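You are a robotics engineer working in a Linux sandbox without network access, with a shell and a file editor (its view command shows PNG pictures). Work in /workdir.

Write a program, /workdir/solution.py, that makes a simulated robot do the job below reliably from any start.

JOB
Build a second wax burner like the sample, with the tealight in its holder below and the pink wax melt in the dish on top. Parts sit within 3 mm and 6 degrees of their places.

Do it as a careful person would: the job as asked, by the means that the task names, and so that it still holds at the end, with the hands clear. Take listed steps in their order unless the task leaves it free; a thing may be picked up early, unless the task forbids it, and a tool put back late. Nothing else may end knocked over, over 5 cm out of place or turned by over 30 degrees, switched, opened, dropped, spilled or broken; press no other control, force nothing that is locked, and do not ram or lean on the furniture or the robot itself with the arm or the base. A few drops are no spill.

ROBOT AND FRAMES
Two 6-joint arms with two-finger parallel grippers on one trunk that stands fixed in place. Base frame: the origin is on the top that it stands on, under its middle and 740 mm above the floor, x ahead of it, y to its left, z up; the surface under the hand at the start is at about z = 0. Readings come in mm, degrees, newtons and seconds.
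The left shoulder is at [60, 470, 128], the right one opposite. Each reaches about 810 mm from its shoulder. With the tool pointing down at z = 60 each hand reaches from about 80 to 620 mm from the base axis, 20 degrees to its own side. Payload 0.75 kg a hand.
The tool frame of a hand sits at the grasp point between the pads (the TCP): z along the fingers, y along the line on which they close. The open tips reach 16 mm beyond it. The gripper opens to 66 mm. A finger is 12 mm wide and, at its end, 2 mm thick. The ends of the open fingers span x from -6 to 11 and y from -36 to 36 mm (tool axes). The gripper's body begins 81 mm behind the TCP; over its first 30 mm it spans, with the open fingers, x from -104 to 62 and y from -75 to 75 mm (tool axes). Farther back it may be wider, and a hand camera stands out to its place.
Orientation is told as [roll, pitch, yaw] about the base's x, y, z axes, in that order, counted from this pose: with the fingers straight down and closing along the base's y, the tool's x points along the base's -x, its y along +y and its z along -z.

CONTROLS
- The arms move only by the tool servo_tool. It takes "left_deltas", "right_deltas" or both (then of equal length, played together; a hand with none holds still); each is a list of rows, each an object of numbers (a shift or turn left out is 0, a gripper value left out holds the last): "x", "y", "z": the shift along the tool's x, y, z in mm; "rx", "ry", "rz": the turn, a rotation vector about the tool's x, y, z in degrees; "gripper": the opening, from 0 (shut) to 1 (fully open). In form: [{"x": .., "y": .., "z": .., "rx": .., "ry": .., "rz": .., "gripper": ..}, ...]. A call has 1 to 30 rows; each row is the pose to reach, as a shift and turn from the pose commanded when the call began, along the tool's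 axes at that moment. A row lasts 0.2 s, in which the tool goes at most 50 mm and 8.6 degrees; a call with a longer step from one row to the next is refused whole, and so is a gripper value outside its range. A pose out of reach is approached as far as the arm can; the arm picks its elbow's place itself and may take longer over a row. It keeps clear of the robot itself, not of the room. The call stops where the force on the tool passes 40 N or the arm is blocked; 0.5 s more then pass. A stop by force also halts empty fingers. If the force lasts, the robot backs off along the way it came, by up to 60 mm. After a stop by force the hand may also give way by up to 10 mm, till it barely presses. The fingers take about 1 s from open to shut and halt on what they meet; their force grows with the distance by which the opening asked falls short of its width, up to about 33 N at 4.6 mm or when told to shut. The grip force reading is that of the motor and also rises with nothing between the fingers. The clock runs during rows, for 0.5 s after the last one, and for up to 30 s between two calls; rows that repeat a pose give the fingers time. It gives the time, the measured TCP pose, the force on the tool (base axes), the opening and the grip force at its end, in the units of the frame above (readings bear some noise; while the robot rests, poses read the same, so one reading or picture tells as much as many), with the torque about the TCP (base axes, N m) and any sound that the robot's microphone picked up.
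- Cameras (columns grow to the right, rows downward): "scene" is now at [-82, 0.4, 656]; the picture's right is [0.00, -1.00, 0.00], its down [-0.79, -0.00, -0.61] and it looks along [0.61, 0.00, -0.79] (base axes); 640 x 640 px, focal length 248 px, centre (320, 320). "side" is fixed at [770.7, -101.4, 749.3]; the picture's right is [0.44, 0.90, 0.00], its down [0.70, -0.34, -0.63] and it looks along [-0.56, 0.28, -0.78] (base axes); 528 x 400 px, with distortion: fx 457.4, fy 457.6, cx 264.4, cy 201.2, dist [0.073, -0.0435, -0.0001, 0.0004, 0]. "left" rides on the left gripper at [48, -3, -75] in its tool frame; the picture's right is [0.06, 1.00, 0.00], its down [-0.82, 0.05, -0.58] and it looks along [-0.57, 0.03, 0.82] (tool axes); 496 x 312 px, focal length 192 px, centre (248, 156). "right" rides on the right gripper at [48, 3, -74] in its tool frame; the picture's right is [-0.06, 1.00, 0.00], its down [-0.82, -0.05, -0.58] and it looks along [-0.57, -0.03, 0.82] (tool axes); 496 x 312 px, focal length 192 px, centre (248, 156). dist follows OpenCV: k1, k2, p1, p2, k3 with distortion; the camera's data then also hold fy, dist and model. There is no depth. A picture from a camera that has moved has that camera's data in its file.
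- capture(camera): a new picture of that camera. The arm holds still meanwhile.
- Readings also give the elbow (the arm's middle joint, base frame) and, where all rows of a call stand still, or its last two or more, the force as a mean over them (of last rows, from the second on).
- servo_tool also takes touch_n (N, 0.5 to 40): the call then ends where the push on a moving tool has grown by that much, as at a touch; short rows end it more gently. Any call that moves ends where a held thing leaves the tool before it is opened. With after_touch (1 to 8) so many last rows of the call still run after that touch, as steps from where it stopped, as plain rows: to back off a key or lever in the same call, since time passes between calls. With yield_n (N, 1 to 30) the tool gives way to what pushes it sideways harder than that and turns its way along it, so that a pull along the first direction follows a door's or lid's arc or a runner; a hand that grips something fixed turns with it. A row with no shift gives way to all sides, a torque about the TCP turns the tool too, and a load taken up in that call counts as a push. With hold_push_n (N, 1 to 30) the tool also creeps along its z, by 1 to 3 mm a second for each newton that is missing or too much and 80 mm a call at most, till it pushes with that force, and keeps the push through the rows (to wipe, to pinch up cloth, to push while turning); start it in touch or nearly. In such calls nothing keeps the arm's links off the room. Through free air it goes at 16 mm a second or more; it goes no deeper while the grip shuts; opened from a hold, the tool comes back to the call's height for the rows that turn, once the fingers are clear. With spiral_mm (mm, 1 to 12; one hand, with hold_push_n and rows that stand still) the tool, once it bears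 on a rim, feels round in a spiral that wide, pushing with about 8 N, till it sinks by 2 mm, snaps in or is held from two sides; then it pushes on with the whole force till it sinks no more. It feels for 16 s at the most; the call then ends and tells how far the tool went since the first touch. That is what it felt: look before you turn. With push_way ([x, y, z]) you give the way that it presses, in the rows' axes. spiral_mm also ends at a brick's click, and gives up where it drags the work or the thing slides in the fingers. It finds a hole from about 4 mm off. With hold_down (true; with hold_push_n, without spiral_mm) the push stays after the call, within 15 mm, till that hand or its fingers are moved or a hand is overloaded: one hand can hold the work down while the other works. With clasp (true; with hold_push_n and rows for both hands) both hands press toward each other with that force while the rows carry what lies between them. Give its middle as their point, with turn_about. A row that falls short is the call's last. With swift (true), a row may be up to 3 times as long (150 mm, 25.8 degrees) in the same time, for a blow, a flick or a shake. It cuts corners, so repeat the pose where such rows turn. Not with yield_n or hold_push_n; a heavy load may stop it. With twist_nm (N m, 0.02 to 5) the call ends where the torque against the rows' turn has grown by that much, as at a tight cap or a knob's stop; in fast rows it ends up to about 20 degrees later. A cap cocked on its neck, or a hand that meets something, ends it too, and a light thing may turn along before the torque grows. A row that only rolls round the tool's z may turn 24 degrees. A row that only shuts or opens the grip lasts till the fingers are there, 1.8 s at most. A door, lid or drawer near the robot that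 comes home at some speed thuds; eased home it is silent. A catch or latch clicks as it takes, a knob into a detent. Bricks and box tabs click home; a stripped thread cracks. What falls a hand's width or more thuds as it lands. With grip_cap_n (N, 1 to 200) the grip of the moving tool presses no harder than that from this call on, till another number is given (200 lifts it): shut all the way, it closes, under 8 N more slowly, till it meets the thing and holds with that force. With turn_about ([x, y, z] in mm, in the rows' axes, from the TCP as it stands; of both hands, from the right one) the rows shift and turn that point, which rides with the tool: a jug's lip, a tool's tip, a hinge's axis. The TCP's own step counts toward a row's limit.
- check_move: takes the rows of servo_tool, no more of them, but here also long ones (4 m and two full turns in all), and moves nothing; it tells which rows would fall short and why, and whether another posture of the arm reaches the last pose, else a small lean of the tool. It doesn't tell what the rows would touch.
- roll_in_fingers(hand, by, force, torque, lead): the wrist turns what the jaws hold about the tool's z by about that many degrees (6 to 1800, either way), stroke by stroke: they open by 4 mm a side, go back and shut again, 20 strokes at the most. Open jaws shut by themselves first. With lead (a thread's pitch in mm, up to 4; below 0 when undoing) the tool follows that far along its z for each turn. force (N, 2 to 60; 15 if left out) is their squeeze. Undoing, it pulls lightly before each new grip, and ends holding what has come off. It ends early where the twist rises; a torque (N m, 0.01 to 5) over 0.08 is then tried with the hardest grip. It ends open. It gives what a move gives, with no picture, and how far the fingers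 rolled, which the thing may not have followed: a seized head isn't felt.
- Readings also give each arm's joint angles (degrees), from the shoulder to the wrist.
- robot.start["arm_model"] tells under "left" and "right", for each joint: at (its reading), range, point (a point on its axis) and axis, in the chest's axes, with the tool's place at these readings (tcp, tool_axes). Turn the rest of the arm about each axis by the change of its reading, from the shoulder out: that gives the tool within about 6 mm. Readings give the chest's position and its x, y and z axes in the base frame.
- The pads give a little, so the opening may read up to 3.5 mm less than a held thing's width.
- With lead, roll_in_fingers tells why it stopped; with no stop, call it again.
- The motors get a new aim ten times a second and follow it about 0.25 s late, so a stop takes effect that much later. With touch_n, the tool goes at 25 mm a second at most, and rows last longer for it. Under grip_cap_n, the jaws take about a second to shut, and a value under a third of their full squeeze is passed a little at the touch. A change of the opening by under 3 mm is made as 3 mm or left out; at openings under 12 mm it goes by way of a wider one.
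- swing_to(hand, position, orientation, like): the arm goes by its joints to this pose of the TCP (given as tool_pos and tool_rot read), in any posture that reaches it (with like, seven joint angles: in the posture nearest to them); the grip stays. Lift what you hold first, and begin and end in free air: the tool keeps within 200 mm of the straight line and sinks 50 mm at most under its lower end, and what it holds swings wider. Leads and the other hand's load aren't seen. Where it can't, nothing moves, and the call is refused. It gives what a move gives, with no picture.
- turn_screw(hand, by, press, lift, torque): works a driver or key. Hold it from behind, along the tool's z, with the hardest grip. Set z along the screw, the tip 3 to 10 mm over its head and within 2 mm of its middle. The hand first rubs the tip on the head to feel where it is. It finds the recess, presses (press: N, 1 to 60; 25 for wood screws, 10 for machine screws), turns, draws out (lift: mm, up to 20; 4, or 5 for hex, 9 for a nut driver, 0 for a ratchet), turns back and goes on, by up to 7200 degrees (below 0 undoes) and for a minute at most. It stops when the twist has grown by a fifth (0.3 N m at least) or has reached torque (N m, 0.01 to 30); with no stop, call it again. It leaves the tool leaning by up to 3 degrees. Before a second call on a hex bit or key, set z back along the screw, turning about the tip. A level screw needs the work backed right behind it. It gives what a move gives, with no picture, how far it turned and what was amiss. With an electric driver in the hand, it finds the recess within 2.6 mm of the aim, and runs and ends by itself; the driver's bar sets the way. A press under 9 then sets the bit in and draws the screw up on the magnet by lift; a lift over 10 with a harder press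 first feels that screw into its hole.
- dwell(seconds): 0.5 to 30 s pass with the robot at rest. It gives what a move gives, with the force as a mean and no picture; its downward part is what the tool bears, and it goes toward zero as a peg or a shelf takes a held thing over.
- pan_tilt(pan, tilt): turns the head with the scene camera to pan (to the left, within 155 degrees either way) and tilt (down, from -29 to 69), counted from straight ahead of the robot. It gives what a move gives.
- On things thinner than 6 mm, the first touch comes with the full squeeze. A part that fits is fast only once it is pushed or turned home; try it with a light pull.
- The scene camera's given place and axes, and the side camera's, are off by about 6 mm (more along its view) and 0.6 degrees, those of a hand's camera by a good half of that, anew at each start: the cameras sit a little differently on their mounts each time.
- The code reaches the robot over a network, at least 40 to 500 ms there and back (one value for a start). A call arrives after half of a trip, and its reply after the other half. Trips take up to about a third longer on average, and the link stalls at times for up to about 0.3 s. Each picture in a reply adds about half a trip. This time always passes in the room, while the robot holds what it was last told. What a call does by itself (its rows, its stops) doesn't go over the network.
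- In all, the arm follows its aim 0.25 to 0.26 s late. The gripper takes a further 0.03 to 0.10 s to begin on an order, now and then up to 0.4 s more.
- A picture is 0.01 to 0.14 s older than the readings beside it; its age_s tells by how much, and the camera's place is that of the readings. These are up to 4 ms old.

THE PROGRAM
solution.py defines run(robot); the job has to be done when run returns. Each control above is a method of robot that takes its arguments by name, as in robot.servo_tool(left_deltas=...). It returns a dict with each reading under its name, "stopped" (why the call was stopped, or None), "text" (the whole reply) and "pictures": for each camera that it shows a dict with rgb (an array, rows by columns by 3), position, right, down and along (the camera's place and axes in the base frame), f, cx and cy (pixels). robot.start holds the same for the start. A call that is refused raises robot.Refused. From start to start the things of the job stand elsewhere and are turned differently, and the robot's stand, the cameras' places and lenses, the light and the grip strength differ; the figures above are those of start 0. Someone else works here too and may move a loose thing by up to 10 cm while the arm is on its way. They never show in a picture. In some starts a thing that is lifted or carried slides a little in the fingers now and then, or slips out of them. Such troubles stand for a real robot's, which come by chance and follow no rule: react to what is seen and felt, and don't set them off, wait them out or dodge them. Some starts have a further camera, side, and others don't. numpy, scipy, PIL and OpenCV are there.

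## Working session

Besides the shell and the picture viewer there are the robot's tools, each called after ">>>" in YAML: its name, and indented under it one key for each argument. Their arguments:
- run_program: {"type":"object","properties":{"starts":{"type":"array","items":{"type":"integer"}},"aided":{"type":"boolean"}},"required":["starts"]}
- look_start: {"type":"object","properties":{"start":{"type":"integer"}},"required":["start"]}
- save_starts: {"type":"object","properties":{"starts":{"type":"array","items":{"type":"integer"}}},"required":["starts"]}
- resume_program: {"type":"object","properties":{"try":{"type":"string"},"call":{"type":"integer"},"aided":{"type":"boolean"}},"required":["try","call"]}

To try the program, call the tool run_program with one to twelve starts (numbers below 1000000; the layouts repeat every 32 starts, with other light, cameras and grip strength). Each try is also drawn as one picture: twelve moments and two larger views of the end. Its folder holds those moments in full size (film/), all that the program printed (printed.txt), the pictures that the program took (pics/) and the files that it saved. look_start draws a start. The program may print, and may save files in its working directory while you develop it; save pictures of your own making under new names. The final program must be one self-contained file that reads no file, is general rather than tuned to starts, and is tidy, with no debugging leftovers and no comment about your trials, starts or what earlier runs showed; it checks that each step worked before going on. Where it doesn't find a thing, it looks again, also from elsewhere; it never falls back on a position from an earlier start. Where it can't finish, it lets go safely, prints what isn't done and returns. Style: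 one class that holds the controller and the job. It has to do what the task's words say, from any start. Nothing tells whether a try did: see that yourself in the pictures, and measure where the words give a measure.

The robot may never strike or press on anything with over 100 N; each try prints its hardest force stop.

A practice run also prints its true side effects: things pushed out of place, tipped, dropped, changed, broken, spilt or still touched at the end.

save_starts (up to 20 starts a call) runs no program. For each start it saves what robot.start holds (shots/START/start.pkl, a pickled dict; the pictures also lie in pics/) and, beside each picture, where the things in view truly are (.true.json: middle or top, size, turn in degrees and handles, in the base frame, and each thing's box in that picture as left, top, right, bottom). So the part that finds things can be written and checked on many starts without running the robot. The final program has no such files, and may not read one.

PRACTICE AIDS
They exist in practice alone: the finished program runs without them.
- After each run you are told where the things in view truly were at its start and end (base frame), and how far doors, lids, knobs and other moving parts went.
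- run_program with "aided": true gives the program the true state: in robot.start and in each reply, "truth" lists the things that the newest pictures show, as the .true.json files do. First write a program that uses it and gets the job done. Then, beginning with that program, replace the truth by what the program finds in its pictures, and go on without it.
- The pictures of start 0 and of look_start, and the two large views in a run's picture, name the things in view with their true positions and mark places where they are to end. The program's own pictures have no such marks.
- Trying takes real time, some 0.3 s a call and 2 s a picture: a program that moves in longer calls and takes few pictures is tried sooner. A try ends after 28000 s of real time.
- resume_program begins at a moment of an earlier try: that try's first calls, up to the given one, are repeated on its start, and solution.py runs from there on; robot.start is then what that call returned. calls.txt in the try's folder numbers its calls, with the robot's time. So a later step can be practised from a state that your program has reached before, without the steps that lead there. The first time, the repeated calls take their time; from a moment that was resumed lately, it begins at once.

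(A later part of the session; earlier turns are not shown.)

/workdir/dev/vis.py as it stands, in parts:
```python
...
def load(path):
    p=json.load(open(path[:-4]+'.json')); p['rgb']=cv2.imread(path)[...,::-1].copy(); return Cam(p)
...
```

```bash
cd /workdir && cat src/d_job.py
```

```text
# ---------------------------------------------------------------- the job

# Doubt about a part's pose (three shifts, three turns) in different situations.
AT_REST = np.array([0.8, 0.8, 0, 0, 0, 0.6])
ROUGH = np.array([5, 5, 0, 0, 0, 6])
LEANING = np.array([1.5, 1.5, 0.5, 2.5, 2.5, 0.1])
UPRIGHT = np.array([0.3, 0.3, 0, 0.4, 0.4, 0])
SEATED = np.array([0.3, 0.3, 0, 0, 0, 0.1])
LET_GO = np.array([2, 2, 1.5, 2.5, 2.5, 2])
IN_HAND = np.array([1.2, 0.6, 1, 1, 2.5, 1])
SLID = np.array([4, 1, 4, 2, 10, 3])
MOST_STEPS = 16


class BurnerBuilder:
    """Controls both arms and builds the burner part by part."""

    def __init__(self, robot):
        self.robot = robot
        self.arms = [make_arm(name, robot.start) for name in ('left', 'right')]
        self.room, self.overview = np.eye(4), None
        self.take_readings(robot.start)
        for arm in self.arms:
            camera = camera_pose(robot.start['pictures'][arm.name])
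            arm.mount = inverse(chain(arm, arm.joints)[0]) @ camera
        self.board = thing('board', BOARD, frame())
        sample = [(BASE, (0, 0, 0)), (RING, (0, 0, 98)), (DISH, (0, 0, 96)), (MELT, (0, 0, 100))]
        sample += [(HOLDER, (0, 0, 13)), (TEALIGHT, (0, 0, 17))]
        sample += [(LEG, (*hole, 6)) for hole in HOLES]
        self.sample = [thing('sample', form, frame(np.add(SAMPLE_AT, at))) for form, at in sample]

        self.base = base = self.part('base', BASE, at=BASE_AT)
        base.built, base.spread = True, np.zeros(6)
        holder = self.part('holder', HOLDER, base, (0, 0, 13), depth=5, span=48, tips=(7, 11))
        tealight = self.part('tealight', TEALIGHT, holder, (0, 0, 4), depth=14, span=38,
                             tips=(8, 10.5), squeeze=18)
        legs = [self.part(f'leg {index + 1}', LEG, base, (*hole, 6), at, depth=12, span=13,
                          tips=(57,), spread=UPRIGHT)
                for index, (hole, at) in enumerate(zip(HOLES, LEGS_AT[::-1]))]
        ring = self.part('ring', RING, base, (0, 0, 98), RING_AT, depth=11, span=28.7,
                         tips=(-3, 2), dip=20, fuss=1.5, after=[tealight, *legs])
        dish = self.part('dish', DISH, ring, (0, 0, -2), depth=12, span=58, tips=(14.5,))
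        melt = self.part('melt', MELT, dish, (0, 0, 4), depth=22, span=38, tips=(10.5,),
                         squeeze=6, dip=3, fuss=3)
        self.parts = [holder, tealight, *legs, ring, dish, melt]

    @staticmethod
    def part(name, form, host=None, seat=(0, 0, 0), at=None, **traits):
        """A part that goes depth deep into its seat on host, after certain others. The fingers
        take it where it is span wide, with squeeze, their tips at one of the heights in tips.
        They may dip that far below the seat's rim. Fuss is the cost of leaning the hand there."""
        part = thing(name, form, at and frame(at), AT_REST)
        vars(part).update(host=host, seat=frame(seat), after=[], squeeze=200, dip=-1, fuss=0,
                          sighted=at is not None, not_at=[], steps=0, source=None, goal=None)
        vars(part).update(traits)
        return part

    # ------------------------------------------------------------ moving

    def take_readings(self, reply):
        """Takes the joint angles from the tool's pose, which reads finer than they do."""
        for arm in self.arms:
            pose = frame(reply[arm.name + '_tool_pos'])
            angles = reply[arm.name + '_tool_rot']
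            pose[:3, :3] = Rotation.from_euler('xyz', angles, degrees=True).as_matrix()
            coarse = np.array(reply[arm.name + '_joint angles'])[JOINTS]
            fine = solve(arm, self.room @ pose @ DOWN, coarse, as_read=True)
            arm.joints = coarse if fine is None or np.abs(fine - coarse).max() > 2 else fine
            arm.width = reply[arm.name + '_width']

    def send(self, arm, orders, width=None, **options):
        """Plays joint orders as tool rows. Returns why the robot stopped early, or None."""
        for first in range(0, len(orders), 30):
            origin = inverse(chain(arm, arm.order)[0])
            rows = []
            for order in orders[first:first + 30]:
                step = gap(np.eye(4), origin @ chain(arm, order)[0])
                rows.append(dict(zip(('x', 'y', 'z', 'rx', 'ry', 'rz'), step.tolist())))
                if width is not None:
                    rows[-1]['gripper'] = float(np.clip(width / OPEN, 0, 1))
            reply = self.robot.servo_tool(**{arm.name + '_deltas': rows}, **options)
            self.take_readings(reply)
            arm.order = order
            if reply['stopped']:
                arm.order = arm.joints + arm.slack[:, 0]
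                arm.slack_doubt[:, 0, 0] += 1
                return reply['stopped']
        return None

    def follow(self, arm, path, width=None, free=True):
        """Moves through joint angles, ordering each joint beyond its aim by the lag that
        friction gives it. After a move through free air that lag is learned anew, and it is
        taken back out of the order so that the joints do not creep on."""
        start, last, order = arm.joints, arm.joints, arm.order
        heading, orders = np.zeros(6), []
        for joints in path:
            moving = np.abs(joints - last) > 0.05
            heading = np.where(moving, np.sign(joints - last), heading)
            last = np.where(moving, joints, last)
            aim = joints + arm.slack[:, 0] + arm.slack[:, 1] * heading
            stride = gap(chain(arm, order)[0], chain(arm, aim)[0])
            pieces = int(max(length(stride[:3]) / 46, length(stride[3:]) / 8)) + 1
            orders += list(np.linspace(order, aim, pieces + 1)[1:])
            order = aim
        arm.parked = False
        stopped = self.send(arm, [*orders, order, order - free * arm.slack[:, 1] * heading], width)
        self.feel_load(arm)
        if stopped:
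            raise RuntimeError(f'the {arm.name} arm was stopped: {stopped}')
        for index in np.flatnonzero(heading * free):
            doubt, probe = arm.slack_doubt[index], np.array([1, heading[index]])
            doubt[0, 0] += 0.03 ** 2 + (0.004 * np.abs(arm.joints - start).sum()) ** 2
            gain = doubt @ probe / (probe @ doubt @ probe + SCATTER[index] ** 2)
            arm.slack[index] += gain * (order[index] - arm.joints[index] - probe @ arm.slack[index])
            doubt -= np.outer(gain, probe @ doubt)

    def line(self, arm, target, stride=12, width=None, free=True):
        """Moves the tool straight to target, stride mm a row, and ends gently."""
        start = tool_at(arm)
        step = gap(start, target)
        rows = int(max(length(step[:3]) / stride, length(step[3:]) / 4)) + 1
        path = [arm.joints]
        for share in np.r_[np.arange(1, rows), rows - 0.3, rows] / rows:
            path.append(solve(arm, nudge(start, step * share), path[-1]))
            if path[-1] is None:
                raise RuntimeError(f'the {arm.name} arm does not reach')
        self.follow(arm, path[1:], width, free)

    def settle(self, arm, target, tolerance, point=PAD, tries=3):
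        """Goes to target and corrects till this point of the tool is near enough."""
        for _ in range(tries):
            self.line(arm, target)
            miss = carry(tool_at(arm), point) - carry(target, point)
            if length(miss * [1, 1, 0.5]) < tolerance:
                break

    def grip(self, arm, width, squeeze=200):
        """Sets the opening while the arm holds still."""
        self.send(arm, [arm.order] * (5 if width < 1 else 2), width, grip_cap_n=squeeze)

    def obstacles(self, without=()):
        clouds = [FURNITURE, carry(self.room, HEAD_POST)]
        clouds += [ARM_FOOT + shoulder_of(arm) * [1, 1, 0] for arm in self.arms]
        for body in [self.base, *self.sample, *self.parts]:
            if body.pose is not None and not body.held and not any(body is b for b in without):
                clouds.append(carry(body.pose, skin(body.shape.tubes)))
        return np.vstack(clouds)

    @staticmethod
    def room_round(arm, tool, cloud):
        """Least distance from the hand and its load to the cloud and the ground."""
        corners = hand_corners(tool, arm.width)
        least = hand_clearance(tool, arm.width, cloud)
        if arm.load is not None:
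            form, pose = arm.load.shape, tool @ arm.load.pose
            points = carry(inverse(pose), cloud)
            sides = [length(points[:, :2]) - form.radius, -points[:, 2], points[:, 2] - form.height]
            least = min(least, np.max(sides, 0).min())
            corners = np.vstack([corners, carry(pose, spokes(8) * form.radius)])
        return min(least, (corners[:, 2] - ground_under(corners)).min())

    @staticmethod
    def lifted(arm, joints, height):
        """The posture raised to height, drawn toward the shoulder as far as that needs."""
        tool = tool_at(arm, joints)
        if tool[2, 3] >= height:
            return joints
        inward = unit((shoulder_of(arm) - tool[:3, 3]) * [1, 1, 0])
        for pull in range(0, 160, 20):
            found = solve(arm, frame(inward * pull + UP * (height - tool[2, 3])) @ tool, joints)
            if found is not None and found[2] > 26:
                return found
        return joints

    @staticmethod
    def sweep(arm, stations):
        """Joint angles along the stations, spaced for brisk rows with soft starts and ends."""
        times = [0.0]
        for start, end in zip(stations, stations[1:]):
            poses = [chain(arm, joints)[0] for joints in np.linspace(start, end, 5)]
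            steps = np.array([gap(a, b) for a, b in zip(poses, poses[1:])])
            rows = np.maximum(length(steps[:, :3]) / 22, length(steps[:, 3:]) / 4.8).sum()
            times.append(times[-1] + rows + 1e-6)
        share = np.linspace(0, 1, int(times[-1]) + 3)[1:]
        eased = times[-1] * share ** 2 * (3 - 2 * share)
        return np.array([np.interp(eased, times, joint) for joint in np.transpose(stations)]).T

    def travel(self, arm, target, width=None):
        """Goes to target by the lowest way that keeps clear of everything."""
        self.clear_view(arm)
        self.pass_over(arm, target, width)

    def pass_over(self, arm, target, width=None):
        goal = solve(arm, target)
        if goal is None:
            raise RuntimeError(f'the {arm.name} arm does not reach')
        cloud = self.obstacles()
        ends = [self.room_round(arm, tool, cloud) for tool in (tool_at(arm), target)]
        best = None
        for height in (0, 90, 115, 140, 165, 190, 215, 240, 270):
            path = self.sweep(arm, [arm.joints, self.lifted(arm, arm.joints, height),
                                    self.lifted(arm, goal, height), goal])
            spare = 99
            for joints in path:
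                tool = tool_at(arm, joints)
                wanted = min(25, *(room - 3 + 0.15 * length((tool - end)[:2, 3])
                                   for room, end in zip(ends, (tool_at(arm), target))))
                spare = min(spare, self.room_round(arm, tool, cloud) - wanted)
            if best is None or spare > best[0]:
                best = spare, path
            if spare >= 0:
                break
        self.follow(arm, best[1], width)

    def clear_view(self, but=None):
        for arm in self.arms:
            if arm is not but and not arm.parked:
                self.park(arm)

    def park(self, arm):
        """Takes a hand out to its own side, clear of the work and of the head's view."""
        shoulder = carry(inverse(self.room), shoulder_of(arm))
        self.pass_over(arm, self.room @ frame((shoulder[0] + 270, shoulder[1], 260)) @ DOWN)
        arm.parked = True
```

```bash
cd /workdir && cat src/e_job.py
```

```text
    # ------------------------------------------------------------ seeing

    def picture(self, camera):
        return self.robot.capture(camera=camera)['pictures'][camera]

    def scenery(self, arm=None):
        """The bodies whose edges are fitted, and those that only hide things."""
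        known = [part for part in (self.base, *self.parts) if part.pose is not None
                 and (not part.held or arm is not None and part is arm.load)]
        return ([self.board, *self.sample[:4], *(part for part in known if part.sighted)],
                [*self.sample[4:], *(part for part in known if not part.sighted)])

    def survey(self):
        """Finds the board with the head camera and makes its frame the working frame."""
        for arm in self.arms:
            self.follow(arm, self.sweep(arm, [arm.joints, self.lifted(arm, arm.joints, 260)]), OPEN)
            self.park(arm)
        for pan in (None, 0, 30, -30):
            if pan is not None:
                self.robot.pan_tilt(pan=pan, tilt=55)
            picture = self.picture('scene')
            boards = board_guesses(make_view(picture, camera_pose(picture), np.eye(4), None))
            fits = [(self.head_view(picture, inverse(board)), board) for board in boards]
            view, board = max(fits, key=lambda found: found[0].hits, default=(None, None))
            if fits and view.hits > max(200, 0.5 * view.samples):
                self.room, self.overview = inverse(board), view
                for arm in self.arms:
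                    arm.root = self.room @ arm.root
                for part in sorted(self.parts, key=lambda part: -part.shape.radius):
                    if part.pose is None:
                        self.search(view, part)
                return
        raise RuntimeError('the kit board was not found')

    def head_view(self, picture, room):
        doubt = np.diag(np.square([12, 12, 10, 0.8, 0.8, 1.2]))
        view = make_view(picture, room @ camera_pose(picture), np.eye(4), doubt)
        return fit(view, *self.scenery())[0]

    def calibrate(self, arm):
        """Before an arm's first task: finds where its camera sits from the outline of the
        fingers, and its readings' error from above the board, where many edges show."""
        outward = (self.base.pose[:3, 3] - shoulder_of(arm)) * [1, 1, 0]
        yaw = np.degrees(np.arctan2(outward[1], outward[0]))
        spot = shoulder_of(arm) * [1, 1, 0] + unit(outward) * min(length(outward), 440) + UP * 190
        self.travel(arm, frame(spot, (0, 0, yaw)) @ DOWN, OPEN)
        doubt = np.diag(np.square([3.5, 2, 4.5, 0.25, 0.25, 0.25]))
        for width in (30, OPEN):
            self.grip(arm, width)
            view, (hand,) = fit(make_view(self.picture(arm.name), arm.mount, np.eye(4), doubt),
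                                [thing('fingers', fingers(arm.width), np.eye(4))])
            if hand.match > 0.7:
                arm.mount, doubt = view.tool, view.doubt + np.diag([0.1, 0.1, 0.1, 0, 0, 0])
        arm.calibrated = True
        self.look(arm)

    def look(self, arm):
        """Takes a picture with the hand and corrects the hand's pose and the parts' by it."""
        read, jacobian = chain(arm, arm.joints)
        since = gap(chain(arm, arm.seen_at)[0], read)
        way, turn = length(since[:3]), length(since[3:])
        drift = np.r_[[0.04 + 0.002 * way + 0.006 * turn] * 6, [0.35 + 0.012 * way] * 3, [0] * 3]
        arm.error_doubt = arm.error_doubt + np.diag(drift ** 2)
        arm.seen_at = arm.joints
        mapping = error_map(read, jacobian)
        doubt = mapping @ arm.error_doubt @ mapping.T
        bodies, screens = self.scenery(arm)
        start = make_view(self.picture(arm.name), tool_at(arm), arm.mount, doubt, arm.width)
        view, fitted = fit(start, bodies, screens)
        if view.hits < 0.8 * view.samples:
            for breadth, sway in ((0.3, 1), (2.5, 1), (0.8, 5)):
                other = fit(start, bodies, screens, breadth, sway)
                if other[0].hits > view.hits + 3:
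                    view, fitted = other
        if view.hits > max(25, 0.3 * view.samples):
            gain = arm.error_doubt @ mapping.T @ np.linalg.inv(doubt)
            arm.error = arm.error + gain @ (gap(read, view.tool) - mapping @ arm.error)
            arm.error_doubt = arm.error_doubt - gain @ (doubt - view.doubt) @ gain.T
        view.tool = tool_at(arm)
        for body, found in zip(bodies, fitted):
            body.match, body.seen = found.match, found.seen
        whole = self.shows([body for body in bodies if body.built])
        for body, found in zip(bodies, fitted):
            if body.spread is not None and (whole if body.built else self.shows([body])):
                body.pose = rested(body.shape, found.pose) if body.spread is LEANING else found.pose
        return view

    @staticmethod
    def shows(bodies):
        """Whether the last picture showed these bodies where they are thought to be."""
        seen = sum(body.seen for body in bodies)
        return seen >= 20 and sum(body.seen * body.match for body in bodies) > 0.55 * seen

    @staticmethod
    def resting_poses(view, form, point):
        """Ways in which a part could lie whose top shows at point: flat, or over the board's edge."""
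        eye, foot = eye_of(view), form.tubes[0][1]

        def on_ray(height):
            return eye + (point - eye) * (height - eye[2]) / (point[2] - eye[2])

        beyond, outward = board_edge(point)
        for turn in (0, 30, 60, 90) if form.tint == 'wood' else (0,):
            for level, possible in ((0, beyond > foot - 12), (BOARD_TOP, beyond < 10)):
                if possible:
                    yield frame(on_ray(level + form.height) - UP * form.height, UP * turn), ROUGH
            if -12 < beyond < foot + 10 and view.width is not None:
                for lean in np.radians([13, 21, 29]):
                    axis = UP * np.cos(lean) + outward * np.sin(lean)
                    top = on_ray(foot * np.sin(lean) + form.height * axis[2])
                    yield aligned(frame(top - axis * form.height, UP * turn), axis), ROUGH + LEANING

    def search(self, view, part):
        """Looks for a part anywhere in a view. Returns whether it was found."""
        if part.shape is LEG:
            return False
        others = [body for body in sum(self.scenery(), []) if body is not part]
        near = view.width is not None
        best, best_score = None, 0.62 if near else 0.5
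        steady = copy(view)
        steady.doubt = np.zeros((6, 6))
        for point in blobs(view, part.shape, 5):
            if not near and any(length((point - spot)[:2]) < 25 for spot in part.not_at):
                continue
            for pose, spread in self.resting_poses(view, part.shape, point):
                found = fit(steady, [thing(part.name, part.shape, pose, spread)], others)[1][0]
                if any(self.overlap(found, other) for other in others):
                    continue
                leans = angle_between(found.pose[:3, 2], UP) > 7
                score = (0.65 * found.match * min(1, found.seen / (0.55 * len(part.shape.edges)))
                         + 0.35 * colour_share(view, found, others) - 0.03 * leans)
                if score > best_score and leans == (spread is not ROUGH):
                    best, best_score = found, score
        if best is not None:
            flat = best.spread is ROUGH
            part.pose = best.pose if flat else rested(part.shape, best.pose)
            part.spread, part.sighted = AT_REST if flat else LEANING, near
            part.match, part.seen = best.match, best.seen
        return best is not None

    @staticmethod
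    def overlap(body, other):
        """Whether a body lies within the outline of another one that stands on the ground."""
        apart = length((body.pose - other.pose)[:2, 3])
        return other.shape.radius > 0 and apart < body.shape.radius + other.shape.radius - 8

    def lose(self, part):
        part.source, part.pose, part.sighted = part.pose, None, False

    def confirm(self, view, part):
        """Makes sure that a part is where it was thought to be, else finds it in the view."""
        if not (part.sighted and self.shows([part])) and not self.search(view, part):
            if not part.sighted:
                part.not_at.append(part.pose[:3, 3])
            self.lose(part)
            raise RuntimeError(f'the {part.name} is not where it was')

    def inspect(self, point, distance):
        """Points a hand at a place from some distance. Returns its view, or None."""
        cloud, best = self.obstacles(), (np.inf, None, None)
        for arm, lean in product(self.arms, (0, 15, 30, 45, 58)):
            hold = frame(turn=(0, -lean, 0)) @ DOWN @ frame((0, 0, -distance))
            cost, tool = self.best_turn(arm, frame(point), hold, 30, OPEN, cloud, 0)
            cost += 0.5 * lean + 15 * arm.parked
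            if cost < best[0]:
                best = cost, arm, tool
        _, arm, tool = best
        if arm is None:
            return None
        if not arm.calibrated:
            self.calibrate(arm)
        self.travel(arm, tool, OPEN)
        return self.look(arm)

    def sight(self, part):
        """Has a close look at a part that only the head has seen, and at its neighbours."""
        point = part.pose[:3, 3]
        view = self.inspect(point, 120) or self.inspect(point, 190)
        if view is None:
            self.lose(part)
            raise RuntimeError(f'no hand can look at the {part.name}')
        for other in sorted(self.parts, key=lambda other: -other.shape.radius):
            if other is not part and other.pose is not None and not other.sighted:
                if length(other.pose[:3, 3] - point) < 130:
                    self.search(view, other)
        self.confirm(view, part)

    def find(self, part):
        """Looks for a missing part where it was last, with the head, then from many places."""
        last = np.zeros(3) if part.source is None else part.source[:3, 3] * [1, 1, 0]
        view = None if part.source is None else self.inspect(last, 200)
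        if view is not None and self.search(view, part):
            return
        self.clear_view()
        for pan, tilt in ((0, 55), (35, 62), (-35, 62)):
            self.robot.pan_tilt(pan=pan, tilt=tilt)
            if self.search(self.head_view(self.picture('scene'), self.room), part):
                return
        places = ground_grid((-420, -130), (700, 270), 130.0, 0.0).reshape(-1, 3)
        for place in places[np.argsort(length(places - last))]:
            view = self.inspect(place, 200)
            if view is not None and self.search(view, part):
                return
        part.steps = MOST_STEPS
        raise RuntimeError(f'the {part.name} was not found')

    # ------------------------------------------------------------ planning

    @staticmethod
    def holds(part):
        """Ways to hold a part: a cost, the hand's lean and the tool's pose in the part's frame."""
        for lean, (rank, tips) in product((0, 12, -12, 22, -22, 32, 42, 52), enumerate(part.tips)):
            tool = frame(turn=(0, -lean, 0)) @ DOWN @ frame(-PAD)
            tool = raised(tool, tips - carry(tool, FINGER[:2])[:, 2].min())
            cost = 0.6 * abs(lean) + max(lean - 32, 0) + 12 * rank
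            if part.shape is RING:
                wall = frame(turn=(0, 0, 30)) @ frame((RING.radius - part.span / 2, 0, 0))
                for side in (90, -90):
                    yield cost, abs(lean), wall @ frame(turn=(0, 0, side)) @ tool
            else:
                yield cost, abs(lean), tool

    @staticmethod
    def opening(part):
        return min(OPEN, part.span + 20)

    @staticmethod
    def pitch(part):
        """The step between the turns about its axis that make no difference to a part."""
        return 120 if part.shape is RING else 15

    @staticmethod
    def best_turn(arm, pose, hold, pitch, width, cloud, rise):
        """The cost and the tool's pose for a hold on something at pose, at the best of its turns.
        The hand must be able to come to it and to rise from it."""
        outward = unit((pose[:3, 3] - shoulder_of(arm)) * [1, 1, 0])
        tools = [pose @ frame(turn=(0, 0, turn)) @ hold for turn in range(0, 360, pitch)]
        best = np.inf, None
        for tool in sorted(tools, key=lambda tool: tool[:3, 0] @ outward):
            if 0.07 * angle_between(-tool[:3, 0] * [1, 1, 0], outward) > best[0]:
                break
            corners = hand_corners(tool, width)
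            ground = (corners[:, 2] - ground_under(corners, 2)).min()
            if ground < 1.5 or not within_reach(arm, tool):
                continue
            near = cloud[cloud[:, 2] > corners[:, 2].min() - 2]
            ways = [tool, backed(tool, 20), backed(tool, 45), raised(tool, rise)]
            room = min(hand_clearance(way, width, near) for way in ways)
            cost = 2.5 * max(14 - room, 0) + 6 * max(5 - ground, 0) + 60 * max(0.8 + tool[2, 2], 0)
            if room > 1 and cost < best[0]:
                joints = solve(arm, tool)
                if joints is not None:
                    cost += max(strain(arm, solve(arm, way, joints)) for way in (tool, *ways[2:]))
                    if cost < best[0]:
                        best = cost, tool
        return best

    @staticmethod
    def seat_of(part):
        return aligned(part.host.pose, UP) @ part.seat

    @staticmethod
    def entry(part, hold, spot):
        """How deep a held part has to go down, and how much of that it has to fall because
        the fingertips have no room."""
        if spot is not None:
            return 3, 0
        tips = carry(hold, np.vstack([finger_outline(part.span, side)[:2] for side in (-1, 1)]))
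        return part.depth, float(np.clip(part.depth - tips[:, 2].min() - part.dip, 0, part.depth))

    def delivery(self, arm, part, hold, spot, cloud):
        """The cost and the tool's pose for letting a part go in its seat, or at a spot."""
        depth, fall = self.entry(part, hold, spot)
        goal = raised(self.seat_of(part), fall) if spot is None else spot
        return self.best_turn(arm, goal, hold, self.pitch(part), part.span + 8, cloud,
                              depth - fall + 15)

    def plan(self, part, start, spot=None):
        """The cheapest way for one arm to take a part from start to its seat (or to spot)."""
        cloud, best = self.obstacles([part]), Record(cost=np.inf, spot=spot)
        beside = self.obstacles([part, part.host if spot is None else None])
        for (cost, lean, hold), arm in product(self.holds(part), self.arms):
            cost += part.fuss * lean * (spot is None)
            if cost < best.cost:
                extra, tool = self.best_turn(arm, start, hold, self.pitch(part), self.opening(part),
                                             cloud, part.depth + 20)
                cost += extra
            if cost < best.cost:
                cost += self.delivery(arm, part, hold, spot, beside)[0]
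            if cost < best.cost:
                vars(best).update(cost=cost, arm=arm, tool=tool, hold=hold)
        return best

    def free_spots(self, part, first):
        """Bare, flat places with room all round, where arm first and the one nearest to the
        base reach with ease. Only the table between the board and the robot is trusted."""
        cloud, radius = self.obstacles([part]), part.shape.radius
        spots = ground_grid((-340, -260), (600, 540), 20.0, 0.0).reshape(-1, 3)
        spots[:, 2] = ground_under(spots)
        spots = spots[(np.abs(spots[:, 1]) < BOARD_HALF[1])
                      | (spots[:, 1] * (self.room[1, 3] - spots[:, 1]) > 0)]
        cost = 0.3 * length(spots - self.base.pose[:3, 3])
        for arm in (first, self.nearest_arm(self.base)):
            cost += np.maximum(np.abs(length((spots - shoulder_of(arm))[:, :2]) - 350) - 100, 0)
        margin = np.where(cloud[:, 2] > BOARD_TOP + 1, 30, 10) + np.clip(cloud[:, 2] / 2 - 15, 0, 60)
        taken = []
        for spot in spots[np.argsort(cost)]:
            if ((length((cloud - spot)[:, :2]) - margin).min() > radius
                    and all(length(spot - other) > 45 for other in taken)
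                    and (spot[2] > 0 or bare(self.overview, spot, radius + 25))):
                taken.append(spot)
                yield frame(spot)
                if len(taken) == 8:
                    return

    def nearest_arm(self, part):
        return min(self.arms, key=lambda arm: length(shoulder_of(arm) - part.pose[:3, 3]))

    def choose(self, part):
        """The plan for a part's next move: to its seat, or to a spot where a better hold or
        the other arm can take it. Its cost is infinite where there is none."""
        direct = self.plan(part, part.pose)
        if direct.cost > 70 and part.shape is not LEG:
            for spot in self.free_spots(part, self.nearest_arm(part)):
                first = self.plan(part, part.pose, spot)
                if first.cost < direct.cost - 10 and self.plan(part, spot).cost < direct.cost - 20:
                    return first
        return direct

    # ------------------------------------------------------------ handling

    @staticmethod
    def snapped(part, pose, goal):
        """The goal, turned about its axis to be nearest to pose as far as the part allows."""
        turn = gap(goal, aligned(pose, goal[:3, 2]))[3:] @ goal[:3, 2]
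        if part.shape is RING:
            turn = 120 * round(turn / 120)
        return goal @ frame(turn=(0, 0, turn))

    def pick(self, plan, part):
        """Takes a part and lifts it clear."""
        arm, planned = plan.arm, part.pose

        def aim(distance):
            turned = self.snapped(part, planned, part.pose)
            return backed(turned @ inverse(planned) @ plan.tool, distance)

        above = part.shape.height - part.tips[0] + 10
        self.travel(arm, aim(above + 22), self.opening(part))
        for distance in (above, 0, 0):
            try:
                self.confirm(self.look(arm), part)
                if length((part.pose - planned)[:3, 3]) > 12:
                    raise RuntimeError(f'the {part.name} has moved')
            except RuntimeError:
                self.line(arm, backed(plan.tool, above + 22))
                raise
            if length(gap(tool_at(arm), aim(distance))[:3]) > 1.8:
                self.settle(arm, aim(distance), 1.3)
        self.grip(arm, 0, part.squeeze)
        if not -5 < arm.width - part.span < 2.5:
            self.grip(arm, self.opening(part))
            self.line(arm, aim(above + 22))
            raise RuntimeError(f'the fingers missed the {part.name}')
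        tool = tool_at(arm)
        centred = gap(tool, aim(0))[:3] @ tool[:3, 1] * tool[:3, 1]
        part.source, part.goal = part.pose, plan.spot
        part.pose = inverse(tool) @ frame(-centred) @ part.pose
        part.held, part.spread, arm.load = True, IN_HAND, part
        self.line(arm, raised(tool, part.depth + 20), 6, free=False)
        self.check_load(arm)

    def feel_load(self, arm):
        """Notices by the opening where a load has left the fingers."""
        part = arm.load
        if part is not None and arm.width < part.span - 7:
            part.pose, part.held, arm.load = tool_at(arm) @ part.pose, False, None
            self.lose(part)
            raise RuntimeError(f'the {part.name} slipped out of the fingers')

    def check_load(self, arm):
        """Looks at what the hand holds, and finds it anew if it has slid in the fingers."""
        part = arm.load
        view = self.look(arm)
        if part.match < 0.7:
            steady, guess = copy(view), copy(part)
            steady.doubt, guess.spread = np.zeros((6, 6)), SLID
            for turn in (0, 18, -18):
                guess.pose = frame(PAD, (0, turn, 0)) @ frame(-PAD) @ part.pose
                found = fit(steady, [guess])[1][0]
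                if found.seen >= 20 and found.match > part.match + 0.08:
                    part.pose, part.match = found.pose, found.match

    def put(self, arm):
        """Brings the load to its seat or to a free spot, sets it down and lets go."""
        part = arm.load
        spots = [] if part.shape is LEG else self.free_spots(part, arm)
        for spot in chained([part.goal], spots, [part.source]):
            cloud = self.obstacles([part.host if spot is None else None])
            tool = self.delivery(arm, part, inverse(part.pose), spot, cloud)[1]
            if tool is not None:
                break
        else:
            raise RuntimeError(f'the {part.name} cannot be put down')

        def goal():
            return self.seat_of(part) if spot is None else spot

        def aim(height):
            turned = self.snapped(part, tool_at(arm) @ part.pose, goal())
            return raised(turned, height) @ inverse(part.pose)

        def offset():
            return (tool_at(arm) @ part.pose - goal())[:3, 3]

        def line_up(height):
            for _ in range(4):
                self.settle(arm, aim(height), 1.0, part.pose[:3, 3])
                self.check_load(arm)
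                if length(offset()[:2]) < (1.1 if spot is None else 5):
                    break

        depth, fall = self.entry(part, inverse(part.pose), spot)
        self.travel(arm, raised(tool, depth - fall + 15))
        self.check_load(arm)
        for _ in range(5):
            line_up(depth + 4)
            depth, fall = self.entry(part, inverse(part.pose), spot)
            self.line(arm, aim(fall if fall else -2), 3, free=False)
            self.check_load(arm)
            if spot is not None or offset()[2] < fall + 0.55 * (depth - fall):
                break
            self.line(arm, raised(tool_at(arm), depth + 6 - offset()[2]), 5, free=False)
        if spot is None and part.shape is MELT and length(offset()[:2]) > 1.1:
            line_up(fall)
        self.release(arm, self.snapped(part, tool_at(arm) @ part.pose, goal()), fall)
        self.judge(arm, part)

    def release(self, arm, expected, fall):
        """Opens the fingers and draws back."""
        part = arm.load
        part.pose, part.held, part.spread, arm.load = expected, False, LET_GO, None
        self.grip(arm, min(OPEN, arm.width + 5 if fall else part.span + 8))
        tool = raised(tool_at(arm), 10)
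        self.line(arm, tool, 5, free=False)
        self.line(arm, backed(tool, part.shape.height - part.tips[0] + 20))
        self.grip(arm, OPEN)

    def judge(self, arm, part):
        """Looks at how a part has come to lie, and notes whether it is in its seat."""
        self.confirm(self.look(arm), part)
        miss = gap(self.snapped(part, part.pose, self.seat_of(part)), part.pose)
        aside = length(miss[:2])
        if (aside < (8 if part.shape is MELT else 2.5) and abs(miss[2]) < max(2.5, 0.35 * part.depth)
                and length(miss[3:]) < 5):
            part.pose = raised(aligned(part.pose, UP), -miss[2])
            part.built, part.spread = True, UPRIGHT if part.shape is LEG else SEATED
        elif part.shape is not LEG and not self.overlap(part, self.base):
            part.pose = rested(part.shape, part.pose)
            part.spread = AT_REST if part.pose[2, 2] > 0.999 else LEANING

    # ------------------------------------------------------------ the order of work

    def advance(self):
        """Takes the next step of the work. Returns False where none is left."""
        for arm in self.arms:
            if arm.load is not None and arm.load.steps < MOST_STEPS + 3:
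                arm.load.steps += 1
                self.put(arm)
                return True
        due = [part for part in self.parts if not part.built and part.steps < MOST_STEPS
               and not part.held and all(other.built for other in (part.host, *part.after))]
        while due:
            part = due.pop(0)
            part.steps += 1
            if part.pose is None:
                self.find(part)
            elif not part.sighted:
                self.sight(part)
            elif (plan := self.choose(part)).cost == np.inf:
                due.sort(key=lambda other: length((other.pose - part.pose)[:2, 3]))
                continue
            elif not plan.arm.calibrated:
                self.calibrate(plan.arm)
            else:
                self.pick(plan, part)
            return True
        return False

    def run(self):
        try:
            self.survey()
        except (RuntimeError, self.robot.Refused) as trouble:
            print(f'Nothing is done: {trouble}')
            return
        while True:
            try:
                if not self.advance():
                    break
            except (RuntimeError, self.robot.Refused) as trouble:
                print(f'Trouble: {trouble}')
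        self.clear_view()
        missing = [part.name for part in self.parts if not part.built]
        print('Not done: ' + ', '.join(missing) if missing else 'The burner is built.')


def run(robot):
    BurnerBuilder(robot).run()
```

```bash
cd /workdir && cat dev/harness.py dev/show.py dev/lib.py dev/s.sh dev/m.py dev/ed.py dev/pl.py dev/truth.py; ls; ls runs 2>/dev/null | tail
```

```text
import pickle, time, traceback, sys
np.set_printoptions(precision=1,suppress=True,linewidth=220)
def _p6(T):
    z=T[:3,2]; return f'{T[:3,3]} ax({np.degrees(np.arcsin(z[0])):.1f},{np.degrees(np.arcsin(z[1])):.1f}) yaw {np.degrees(np.arctan2(T[1,0],T[0,0])):.1f}'
class _Rob:
    def __init__(s,r): s.r=r; s.start=r.start; s.Refused=r.Refused; s.n=0; s.last=None; s.log=[]
    def __getattr__(s,k):
        def f(**a):
            o=getattr(s.r,k)(**a); s.n+=1
            if k!='capture': s.last=o
            if o.get('stopped') or 'heard' in o.get('text','') or 'sound' in o.get('text',''): print('   !!',s.n,o.get('stopped'),o['text'][:300].replace('\n',' | '))
            s.log.append((k,a,{x:y for x,y in o.items() if x!='pictures'}))
            return o
        return f
class Dev(BurnerBuilder):
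    def __init__(s,robot):
        s.dump=[]; super().__init__(_Rob(robot))
    def picture(s,c):
        s.pic=super().picture(c); return s.pic
    def look(s,arm):
        t0=tool_at(arm); before=[copy(b) for b in s.scenery(arm)[0]]
        v=super().look(arm); B,S=s.scenery(arm)
        who=sys._getframe(1).f_code.co_name
        e=gap(chain(arm,arm.joints)[0],v.tool)
        print(f'  [{s.robot.n}] look {arm.name} {who} tool {v.tool[:3,3]} w {arm.width} corr {gap(t0,v.tool)} err {e} hits {v.hits}/{v.samples}', ' '.join(f'{b.name}:{b.match:.2f}/{b.seen}' for b in B if b.seen>15 and b.name not in('sample','board','rack')))
        c=getattr(s,'cur',None)
        if c is not None and c.pose is not None and c.host.pose is not None and not c.host.held:
            P=pose_in(v,c); print(f'        {c.name}', 'held '+_p6(DOWN@c.pose) if c.held else '', 'at',_p6(P),'seat miss',gap(s.snapped(c,P,s.seat_of(c)),P))
        im=overlay(v,B,S); cv2.putText(im,f'{s.robot.n} {who}',(4,610),0,.8,(0,255,255),2); cv2.imwrite(f'L{s.robot.n:03d}.jpg',im,[1,88])
        w=copy(v); w.rgb=s.pic['rgb']; w.tints=None; w.masked=None
        s.dump.append((s.robot.n,arm.name,who,w,t0,[(b.name,b.pose,b.spread,b.held) for b in before],[(b.name,b.pose,b.spread,b.held) for b in B]))
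        return v
    def search(s,v,p):
        r=super().search(v,p); print('  search',p.name,r,_p6(p.pose) if r else '',f'{p.match:.2f}/{p.seen}'); return r
    def survey(s):
        super().survey(); print('kit',_p6(inverse(s.room)))
    def calibrate(s,arm):
        super().calibrate(arm); print('  mount',arm.name,arm.mount[:3,3])
    def choose(s,p):
        t=time.time(); r=super().choose(p); pl=r[0]
        print(f'  plan {p.name}',pl and f'{pl.arm.name} cost {pl.cost:.0f} q {solve(pl.arm,pl.tool)} lean {angle_between(pl.hold[:3,2],-UP):.0f}','spot',None if r[1] is None else r[1][:3,3],f'{time.time()-t:.1f}s'); return r
    def install(s,p):
        s.cur=p; print('==',p.name,s.robot.n,s.robot.last['time'])
        try: super().install(p)
        except RuntimeError as e:
            print('FAILED',p.name,e)
            if any(a.load for a in s.arms) or not CONTINUE or p.pose is None: raise
    def follow(s,arm,path,*a,**k):
        try: super().follow(arm,path,*a,**k)
        finally:
            if VERBOSE: print(f'  [{s.robot.n}] {sys._getframe(1).f_code.co_name}<{sys._getframe(2).f_code.co_name} n={len(path)} miss',gap(tool_at(arm,path[-1]),tool_at(arm)),'F',np.array(s.robot.last[arm.name+'_ft_force']))
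    def grip(s,arm,w,*a,**k):
        super().grip(arm,w,*a,**k); print(f'  [{s.robot.n}] grip {w} -> {arm.width} force',s.robot.last[arm.name+'_grip_force'])
VERBOSE=True; CONTINUE=True
def run(robot):
    d=Dev(robot); t=time.process_time()
    try: d.run()
    except Exception: print(traceback.format_exc())
    print('calls',d.robot.n,'time',d.robot.last['time'],'cpu',round(time.process_time()-t))
    pickle.dump((d.dump,d.robot.log,d.room),open('dump.pkl','wb'))
def overlay(view, bodies, screens=(), sc=2):
    im=cv2.resize(np.clip(view.rgb,0,255).astype(np.uint8)[...,::-1],None,fx=sc,fy=sc,interpolation=cv2.INTER_CUBIC)
    rows,owners=visible_edges(view,bodies,screens)
    if len(rows):
        px,n,_=edge_motion(view,bodies,rows,owners); off,st=edge_candidates(view,px,n,rows[:,9:12],3)
        met=(st*(np.abs(off)<1.1)).max(1)>0.1
        for u,m in zip(px,met):
            x,y=np.round((u+0.5)*sc-0.5).astype(int); im[max(y-(sc>2),0):y+1,max(x-(sc>2),0):x+1]=(0,255,0) if m else (0,0,255)
            if sc<=2: im[y,min(x+1,im.shape[1]-1)]=(0,255,0) if m else (0,0,255)
    return im
import sys,pickle,glob,json,time; sys.path[:0]=['/workdir','/workdir/dev']
exec(open('/workdir/dev/main.py').read()+open('/workdir/dev/show.py').read())
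from mont import mont
np.set_printoptions(precision=2,suppress=True,linewidth=220)
FORM=dict(board=BOARD,rack=shape(),base=BASE,holder=HOLDER,tealight=TEALIGHT,leg=LEG,ring=RING,dish=DISH,melt=MELT)
class Fake:
    Refused=KeyError
    def __init__(s,st): s.start=st
JOB=BurnerBuilder(Fake(pickle.load(open('/workdir/shots/0/start.pkl','rb'))))
def rundir(r): return sorted(glob.glob(f'/workdir/runs/{r}*'))[0]
def looks(r,after=True):
    out={}
    for n,h,who,w,t0,b0,b1 in pickle.load(open(rundir(r)+'/dump.pkl','rb'))[0]:
        v=make_view(dict(rgb=w.rgb,f=w.f,cx=w.centre[0]+.5,cy=w.centre[1]+.5),w.tool if after else t0,w.mount,np.diag(np.square([1.5,1.5,1.5,.4,.4,.4])),w.width)
        B=[];k=0
        for name,pose,spread,held in (b1 if after else b0):
            if name=='sample': B.append(copy(JOB.sample[k])); k+=1; continue
            b=thing(name,FORM[name.split()[0]],pose,spread); b.held=held; B.append(b)
        v.who=who; v.hand=h; out[n]=(v,B)
    return out
def named(B,n): return [b for b in B if b.name==n][0]
def zoom(v,B,b,half=60,sc=5,draw=True):
    im=overlay(v,B if draw else B[:1],JOB.sample[4:],sc); c=project(v,carry(pose_in(v,b),(0,0,b.shape.height*.7)))[0]
    im=cv2.copyMakeBorder(im,*[half*sc]*4,0); x,y=(c*sc).astype(int); return im[max(y,0):max(y,0)+2*half*sc,max(x,0):max(x,0)+2*half*sc]
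#!/bin/bash
# short log of a run: s.sh run [from part] 
d=$(ls -d /workdir/runs/$1*|head -1)
awk -v p="$2" -v q="$3" 'p==""||$0~"^== "p{f=1} q!=""&&$0~"^== "q{f=0} f' $d/printed.txt | sed -E 's/ err \[[^]]*\]//; s/ +/ /g; s/\[ /[/g; s/ \]/]/g' | cut -c1-${W:-190}
# usage: m.py run n1 n2 ... [-c x,y,w,h] [-r] [-k cols] [-w width]  -> pics/z.png
import sys,glob,cv2; sys.path.insert(0,'/workdir')
from mont import mont
a=sys.argv[1:]; o={}
for k in ('-c','-k','-w'):
    if k in a: i=a.index(k); o[k]=a[i+1]; del a[i:i+2]
raw='-r' in a
if raw: a.remove('-r')
ims=[];lab=[]
for n in a:
    if not n.isdigit() or len(ims)==0 and 'd' not in o: o['d']=sorted(glob.glob(f'/workdir/runs/{n}*'))[0]; continue
    d=o['d']; n=int(n)
    if raw:
        f=[x for x in glob.glob(f'{d}/pics/{n:03d}_*.png')][0]; im=cv2.resize(cv2.imread(f),None,fx=2,fy=2,interpolation=cv2.INTER_CUBIC)
    else: im=cv2.imread(f'{d}/L{n:03d}.jpg')
    if '-c' in o: x,y,w,h=[2*int(v) for v in o['-c'].split(',')]; im=im[y:y+h,x:x+w]
    ims.append(im); lab.append(n)
mont(ims,'/workdir/pics/z.png',int(o.get('-k',3)),int(o.get('-w',520)),lab)
def sub(f,*pairs):
    p='/workdir/'+f; s=open(p).read()
    for a,b in zip(pairs[::2],pairs[1::2]):
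        assert s.count(a)==1,(s.count(a),a)
        s=s.replace(a,b)
    open(p,'w').write(s)
def between(f,a,b,new):
    p='/workdir/'+f; s=open(p).read(); assert s.count(a)==1,(s.count(a),a); i=s.index(a); j=s.index(b,i+1) if b else len(s)
    open(p,'w').write(s[:i]+new+s[j:])
from lib import *
from truth import truth
def setup(s):
    st=pickle.load(open(f'/workdir/shots/{s}/start.pkl','rb')); b=BurnerBuilder(Fake(st))
    T=truth(s); bd=(T.get('board') or T['base'])[0]; K=frame((*bd['centre'][:2],0),(0,0,bd['yaw']))@frame((0,0 if 'board' in T else -38,0))
    b.room=inverse(K)
    for a in b.arms: a.root=b.room@a.root
    b.overview=b.head_view(st['pictures']['scene'],b.room)
    for p in b.parts:
        if p.name in('holder','tealight','dish','melt'):
            t=T.get(p.name,[None])[0]
            if t is None: continue
            c=carry(b.room,t['centre']); out=board_edge(c)[1]; a=np.radians(t['tilt']); ax=UP*np.cos(a)+out*np.sin(a)
            p.pose=aligned(frame(c-ax*t['size'][2]/2),ax); p.sighted=True; p.tilt=t['tilt']
    return b
def desc(pl): return 'None' if pl.cost==np.inf else f"{pl.arm.name[0]}{pl.cost:.0f}/{angle_between(pl.hold[:3,2],-UP):.0f}"
def one(s):
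    b=setup(s); out=[]; t=time.time()
    for p in b.parts:
        if p.pose is None: out.append(p.name+' ?'); p.pose=b.seat_of(p); continue
        txt=p.name[:3]+(f'^{p.tilt}' if getattr(p,'tilt',0) else '')
        for k in range(3):
            pl=b.choose(p); spot=pl.spot; txt+=' '+desc(pl)
            if spot is None or pl.cost==np.inf: break
            txt+=f'>{spot[0,3]:.0f},{spot[1,3]:.0f}'; p.pose=spot
        p.pose=b.seat_of(p); p.built=True; out.append(txt)
    return f'{s} '+' | '.join(out)+f' {time.time()-t:.0f}s'
if __name__=='__main__':
    from multiprocessing import Pool
    for r in Pool(2).imap(one,[int(a) for a in sys.argv[1:]] or range(32)): print(r,flush=True)
import json,glob,numpy as np
def truth(s):
    T={}
    for f in sorted(glob.glob(f'/workdir/shots/{s%32}/pics/*.true.json')):
        for t in json.load(open(f))['things']: T[(t['name'],tuple(t['centre']))]=t
    D={}
    for k,t in sorted(T.items()): D.setdefault(k[0].split()[-1],[]).append(t)
    return D
__pycache__
build.sh
dev
mont.py
pics
runs
shots
solution.py
src
src_v1
start0
summ.py
004_start0
005_start0
006_start0
007_start0
008_start0
009_start0
010_start0
010_start1
010_start2
010_start3
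```

View /workdir/start0/pics/000_side.png

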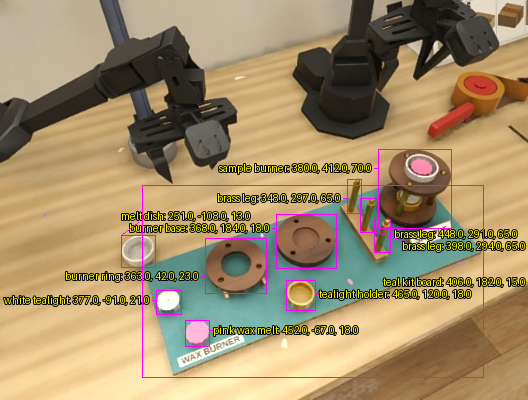

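```bash
cd /workdir && ls runs/010_start0 | head -20; ls runs/010_start0/film; cat shots/0/pics/*scene*.true.json | python3 -c "
import json,sys
d=json.load(sys.stdin)
for t in d['things']: print(t)
print({k:v for k,v in d.items() if k!='things'})"; tail -c 1500 runs/010_start0/printed.txt; cat mont.py
```

```text
L011.jpg
L013.jpg
L015.jpg
L018.jpg
L020.jpg
L023.jpg
L025.jpg
L029.jpg
L031.jpg
L035.jpg
L037.jpg
L039.jpg
L043.jpg
L045.jpg
L049.jpg
L051.jpg
L054.jpg
L056.jpg
L060.jpg
L062.jpg
00_0s.png
01_12s.png
02_35s.png
03_55s.png
04_72s.png
05_95s.png
06_126s.png
07_150s.png
08_179s.png
09_213s.png
10_265s.png
11_301s.png
{'name': 'burner base', 'centre': [368.0, 184.0, 18.0], 'size': [112.0, 112.0, 18.0], 'yaw': 86.0, 'tilt': 0, 'foot_top_z': [9.0, 27.0], 'box': [242, 312, 280, 345]}
{'name': 'brass leg', 'centre': [448.0, 291.0, 65.0], 'size': [13.0, 13.0, 103.0], 'yaw': 86.0, 'tilt': 0, 'foot_top_z': [14.0, 117.0], 'box': [222, 286, 234, 308]}
{'name': 'brass leg', 'centre': [398.0, 294.0, 65.0], 'size': [13.0, 13.0, 103.0], 'yaw': 86.0, 'tilt': 0, 'foot_top_z': [14.0, 117.0], 'box': [217, 299, 230, 320]}
{'name': 'brass leg', 'centre': [348.0, 297.0, 65.0], 'size': [13.0, 13.0, 103.0], 'yaw': 86.0, 'tilt': 0, 'foot_top_z': [14.0, 117.0], 'box': [211, 312, 225, 334]}
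{'name': 'tealight holder', 'centre': [465.0, 120.0, 18.0], 'size': [48.0, 48.0, 18.0], 'yaw': 86.0, 'tilt': 0, 'foot_top_z': [9.0, 27.0], 'box': [277, 298, 292, 312]}
{'name': 'white tealight', 'centre': [377.0, -91.0, 21.0], 'size': [38.0, 38.0, 23.0], 'yaw': 53.0, 'tilt': 0, 'foot_top_z': [9.0, 32.0], 'box': [344, 320, 356, 333]}
{'name': 'burner ring', 'centre': [363.0, 42.0, 23.0], 'size': [110.0, 110.0, 10.0], 'yaw': 86.0, 'tilt': 0, 'foot_top_z': [18.0, 28.0], 'box': [289, 314, 325, 345]}
{'name': 'melt dish', 'centre': [251.0, -108.0, 13.0], 'size': [58.0, 58.0, 26.0], 'yaw': -75.0, 'tilt': 0, 'foot_top_z': [0.0, 26.0], 'box': [348, 352, 370, 374]}
{'name': 'pink wax melt', 'centre': [452.0, -67.0, 18.0], 'size': [39.0, 39.0, 18.0], 'yaw': -41.0, 'tilt': 0, 'foot_top_z': [9.0, 27.0], 'box': [336, 303, 347, 314]}
{'name': 'sample burner', 'centre': [380.0, 412.0, 70.0], 'size': [112.0, 112.0, 122.0], 'yaw': 86.0, 'tilt': 0, 'foot_top_z': [9.0, 131.0], 'box': [154, 290, 209, 341]}
{'name': 'teal kit board', 'centre': [406.0, 182.0, 15.0], 'size': [600.0, 210.0, 29.0], 'yaw': 86.0, 'tilt': 0, 'foot_top_z': [0.0, 29.0], 'box': [159, 292, 359, 355]}
{'time_s': 0.0}
 0.  -0.   0.1] F [ 0.7 -1.4  0. ]
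  [197] look left check_load tool [  5.4  43.6 165.1] w 37.2 corr [ 0.1  0.1 -0.1  0.  -0.  -0. ] err [ 7.9 -1.7 -0.4  1.4  0.8  0.1] hits 293/321 ring:0.91/77 dish:0.81/73 melt:0.89/56
        melt held [ -7.2   0.2 -31.7] ax(29.1,-0.1) yaw 131.1 at [ -1.   37.2 133.9] ax(0.2,-0.3) yaw -0.0 seat miss [-0.5 -0.7 24.9  0.3  0.2  0. ]
  [198] line<put n=7 miss [-0.1  0.6  0.7  0.   0.1 -0. ] F [-0.8 -0.4  1. ]
  [199] look left check_load tool [  5.6  44.5 149.7] w 37.2 corr [-0.1 -0.5 -0.2 -0.   0.   0. ] err [ 7.8 -2.1 -0.6  1.3  0.7  0.2] hits 275/298 ring:0.87/86 dish:0.92/53 melt:0.82/44
        melt held [ -8.4   0.5 -30.1] ax(30.3,-0.4) yaw 130.8 at [  0.7  39.  119.3] ax(-1.0,-0.6) yaw 0.1 seat miss [ 1.2  1.1 10.3  0.6 -1.   0. ]
  [200] grip 42 -> 42.2 force 0.0
  [201] line<release n=4 miss [ 0.9 -1.3  0.7 -0.2 -0.2  0.4] F [ 1.5  0.1 -1.6]
  [202] line<release n=4 miss [-0.5  1.   1.   0.1 -0.  -0.1] F [ 0.2 -0.1 -0.7]
  [203] look left release tool [ 15.2  55.4 184.1] w 66.0 corr [-0.2 -0.1  0.2  0.1 -0.1  0.1] err [ 7.6 -2.2 -0.4  1.5  0.7 -0. ] hits 434/442 ring:0.93/116 dish:1.00/120 melt:1.00/54
        melt  at [  0.9  38.3 108.8] ax(0.6,0.6) yaw 0.1 seat miss [ 1.1  0.2 -0.2 -0.6  0.6 -0. ]
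The melt is in place.
  [204] pass_over<park n=15 miss [-0.4  0.6  0.9 -0.5  0.5 -0.2] F [-2.1 -0.8 -1.6]
  [205] pass_over<park n=2 miss [ 0.   0.  -2.   0.9 -0.3  0.3] F [ 0.5  0.3 -0.9]
The burner is built.
calls 205 time 301.2 cpu 16
import sys,cv2,numpy as np
def mont(files,out,cols=4,w=None,labels=None):
    ims=[cv2.imread(f) if isinstance(f,str) else f for f in files]
    if w: ims=[cv2.resize(i,(w,int(i.shape[0]*w/i.shape[1])),interpolation=cv2.INTER_AREA if w<i.shape[1] else cv2.INTER_CUBIC) for i in ims]
    H=max(i.shape[0] for i in ims);W=max(i.shape[1] for i in ims)
    rows=(len(ims)+cols-1)//cols
    M=np.zeros((rows*H,cols*W,3),np.uint8)
    for k,i in enumerate(ims):
        r,c=divmod(k,cols);M[r*H:r*H+i.shape[0],c*W:c*W+i.shape[1]]=i
        if labels: cv2.putText(M,str(labels[k]),(c*W+4,r*H+16),0,0.55,(0,255,255),2)
    cv2.imwrite(out,M)
if __name__=='__main__':
    mont(sys.argv[4:],sys.argv[1],int(sys.argv[2]),int(sys.argv[3]) or None,[f.split('/')[-1][:-4] for f in sys.argv[4:]])
```

```bash
cd /workdir && ls runs/010_start0 | grep -v '^L'; ls runs | head -30; head -5 runs/010_start0/calls.txt; cat summ.py; ls runs/010_start0/pics | head; du -sh runs; df -h /workdir | tail -1
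```

```text
calls.txt
dump.pkl
film
film.png
pics
printed.txt
solution.py
003_start6
004_start0
005_start0
006_start0
007_start0
008_start0
009_start0
010_start0
010_start1
010_start2
010_start3
1 1.4 s servo_tool
2 4.0 s servo_tool
3 5.9 s servo_tool
4 11.8 s servo_tool
5 11.9 s capture
import json,pickle,glob
for s in range(32):
    T={}
    th=[]
    for f in sorted(glob.glob(f'shots/{s}/pics/*.true.json')):
        for t in json.load(open(f))['things']:
            k=(t['name'],tuple(t['centre']))
            T[k]=t
    st=pickle.load(open(f'shots/{s}/start.pkl','rb'))
    print(s,list(st['pictures']),st['left_tool_pos'],st['right_tool_pos'],st['head pan, tilt'], st['pictures']['scene']['position'], st['pictures']['scene']['f'], st['pictures']['left']['f'], st['left_width'])
    print('   ',' | '.join(f"{k[0].split()[-1]} {[int(x) for x in t['centre']]} y{t.get('yaw')} t{t.get('tilt')}" for k,t in sorted(T.items())))
000_left.json
000_left.png
000_right.json
000_right.png
000_scene.json
000_scene.png
000_side.json
000_side.png
007_scene.json
007_scene.png
366M	runs
/dev/vda        252G  2.0G   80G   3% /
```

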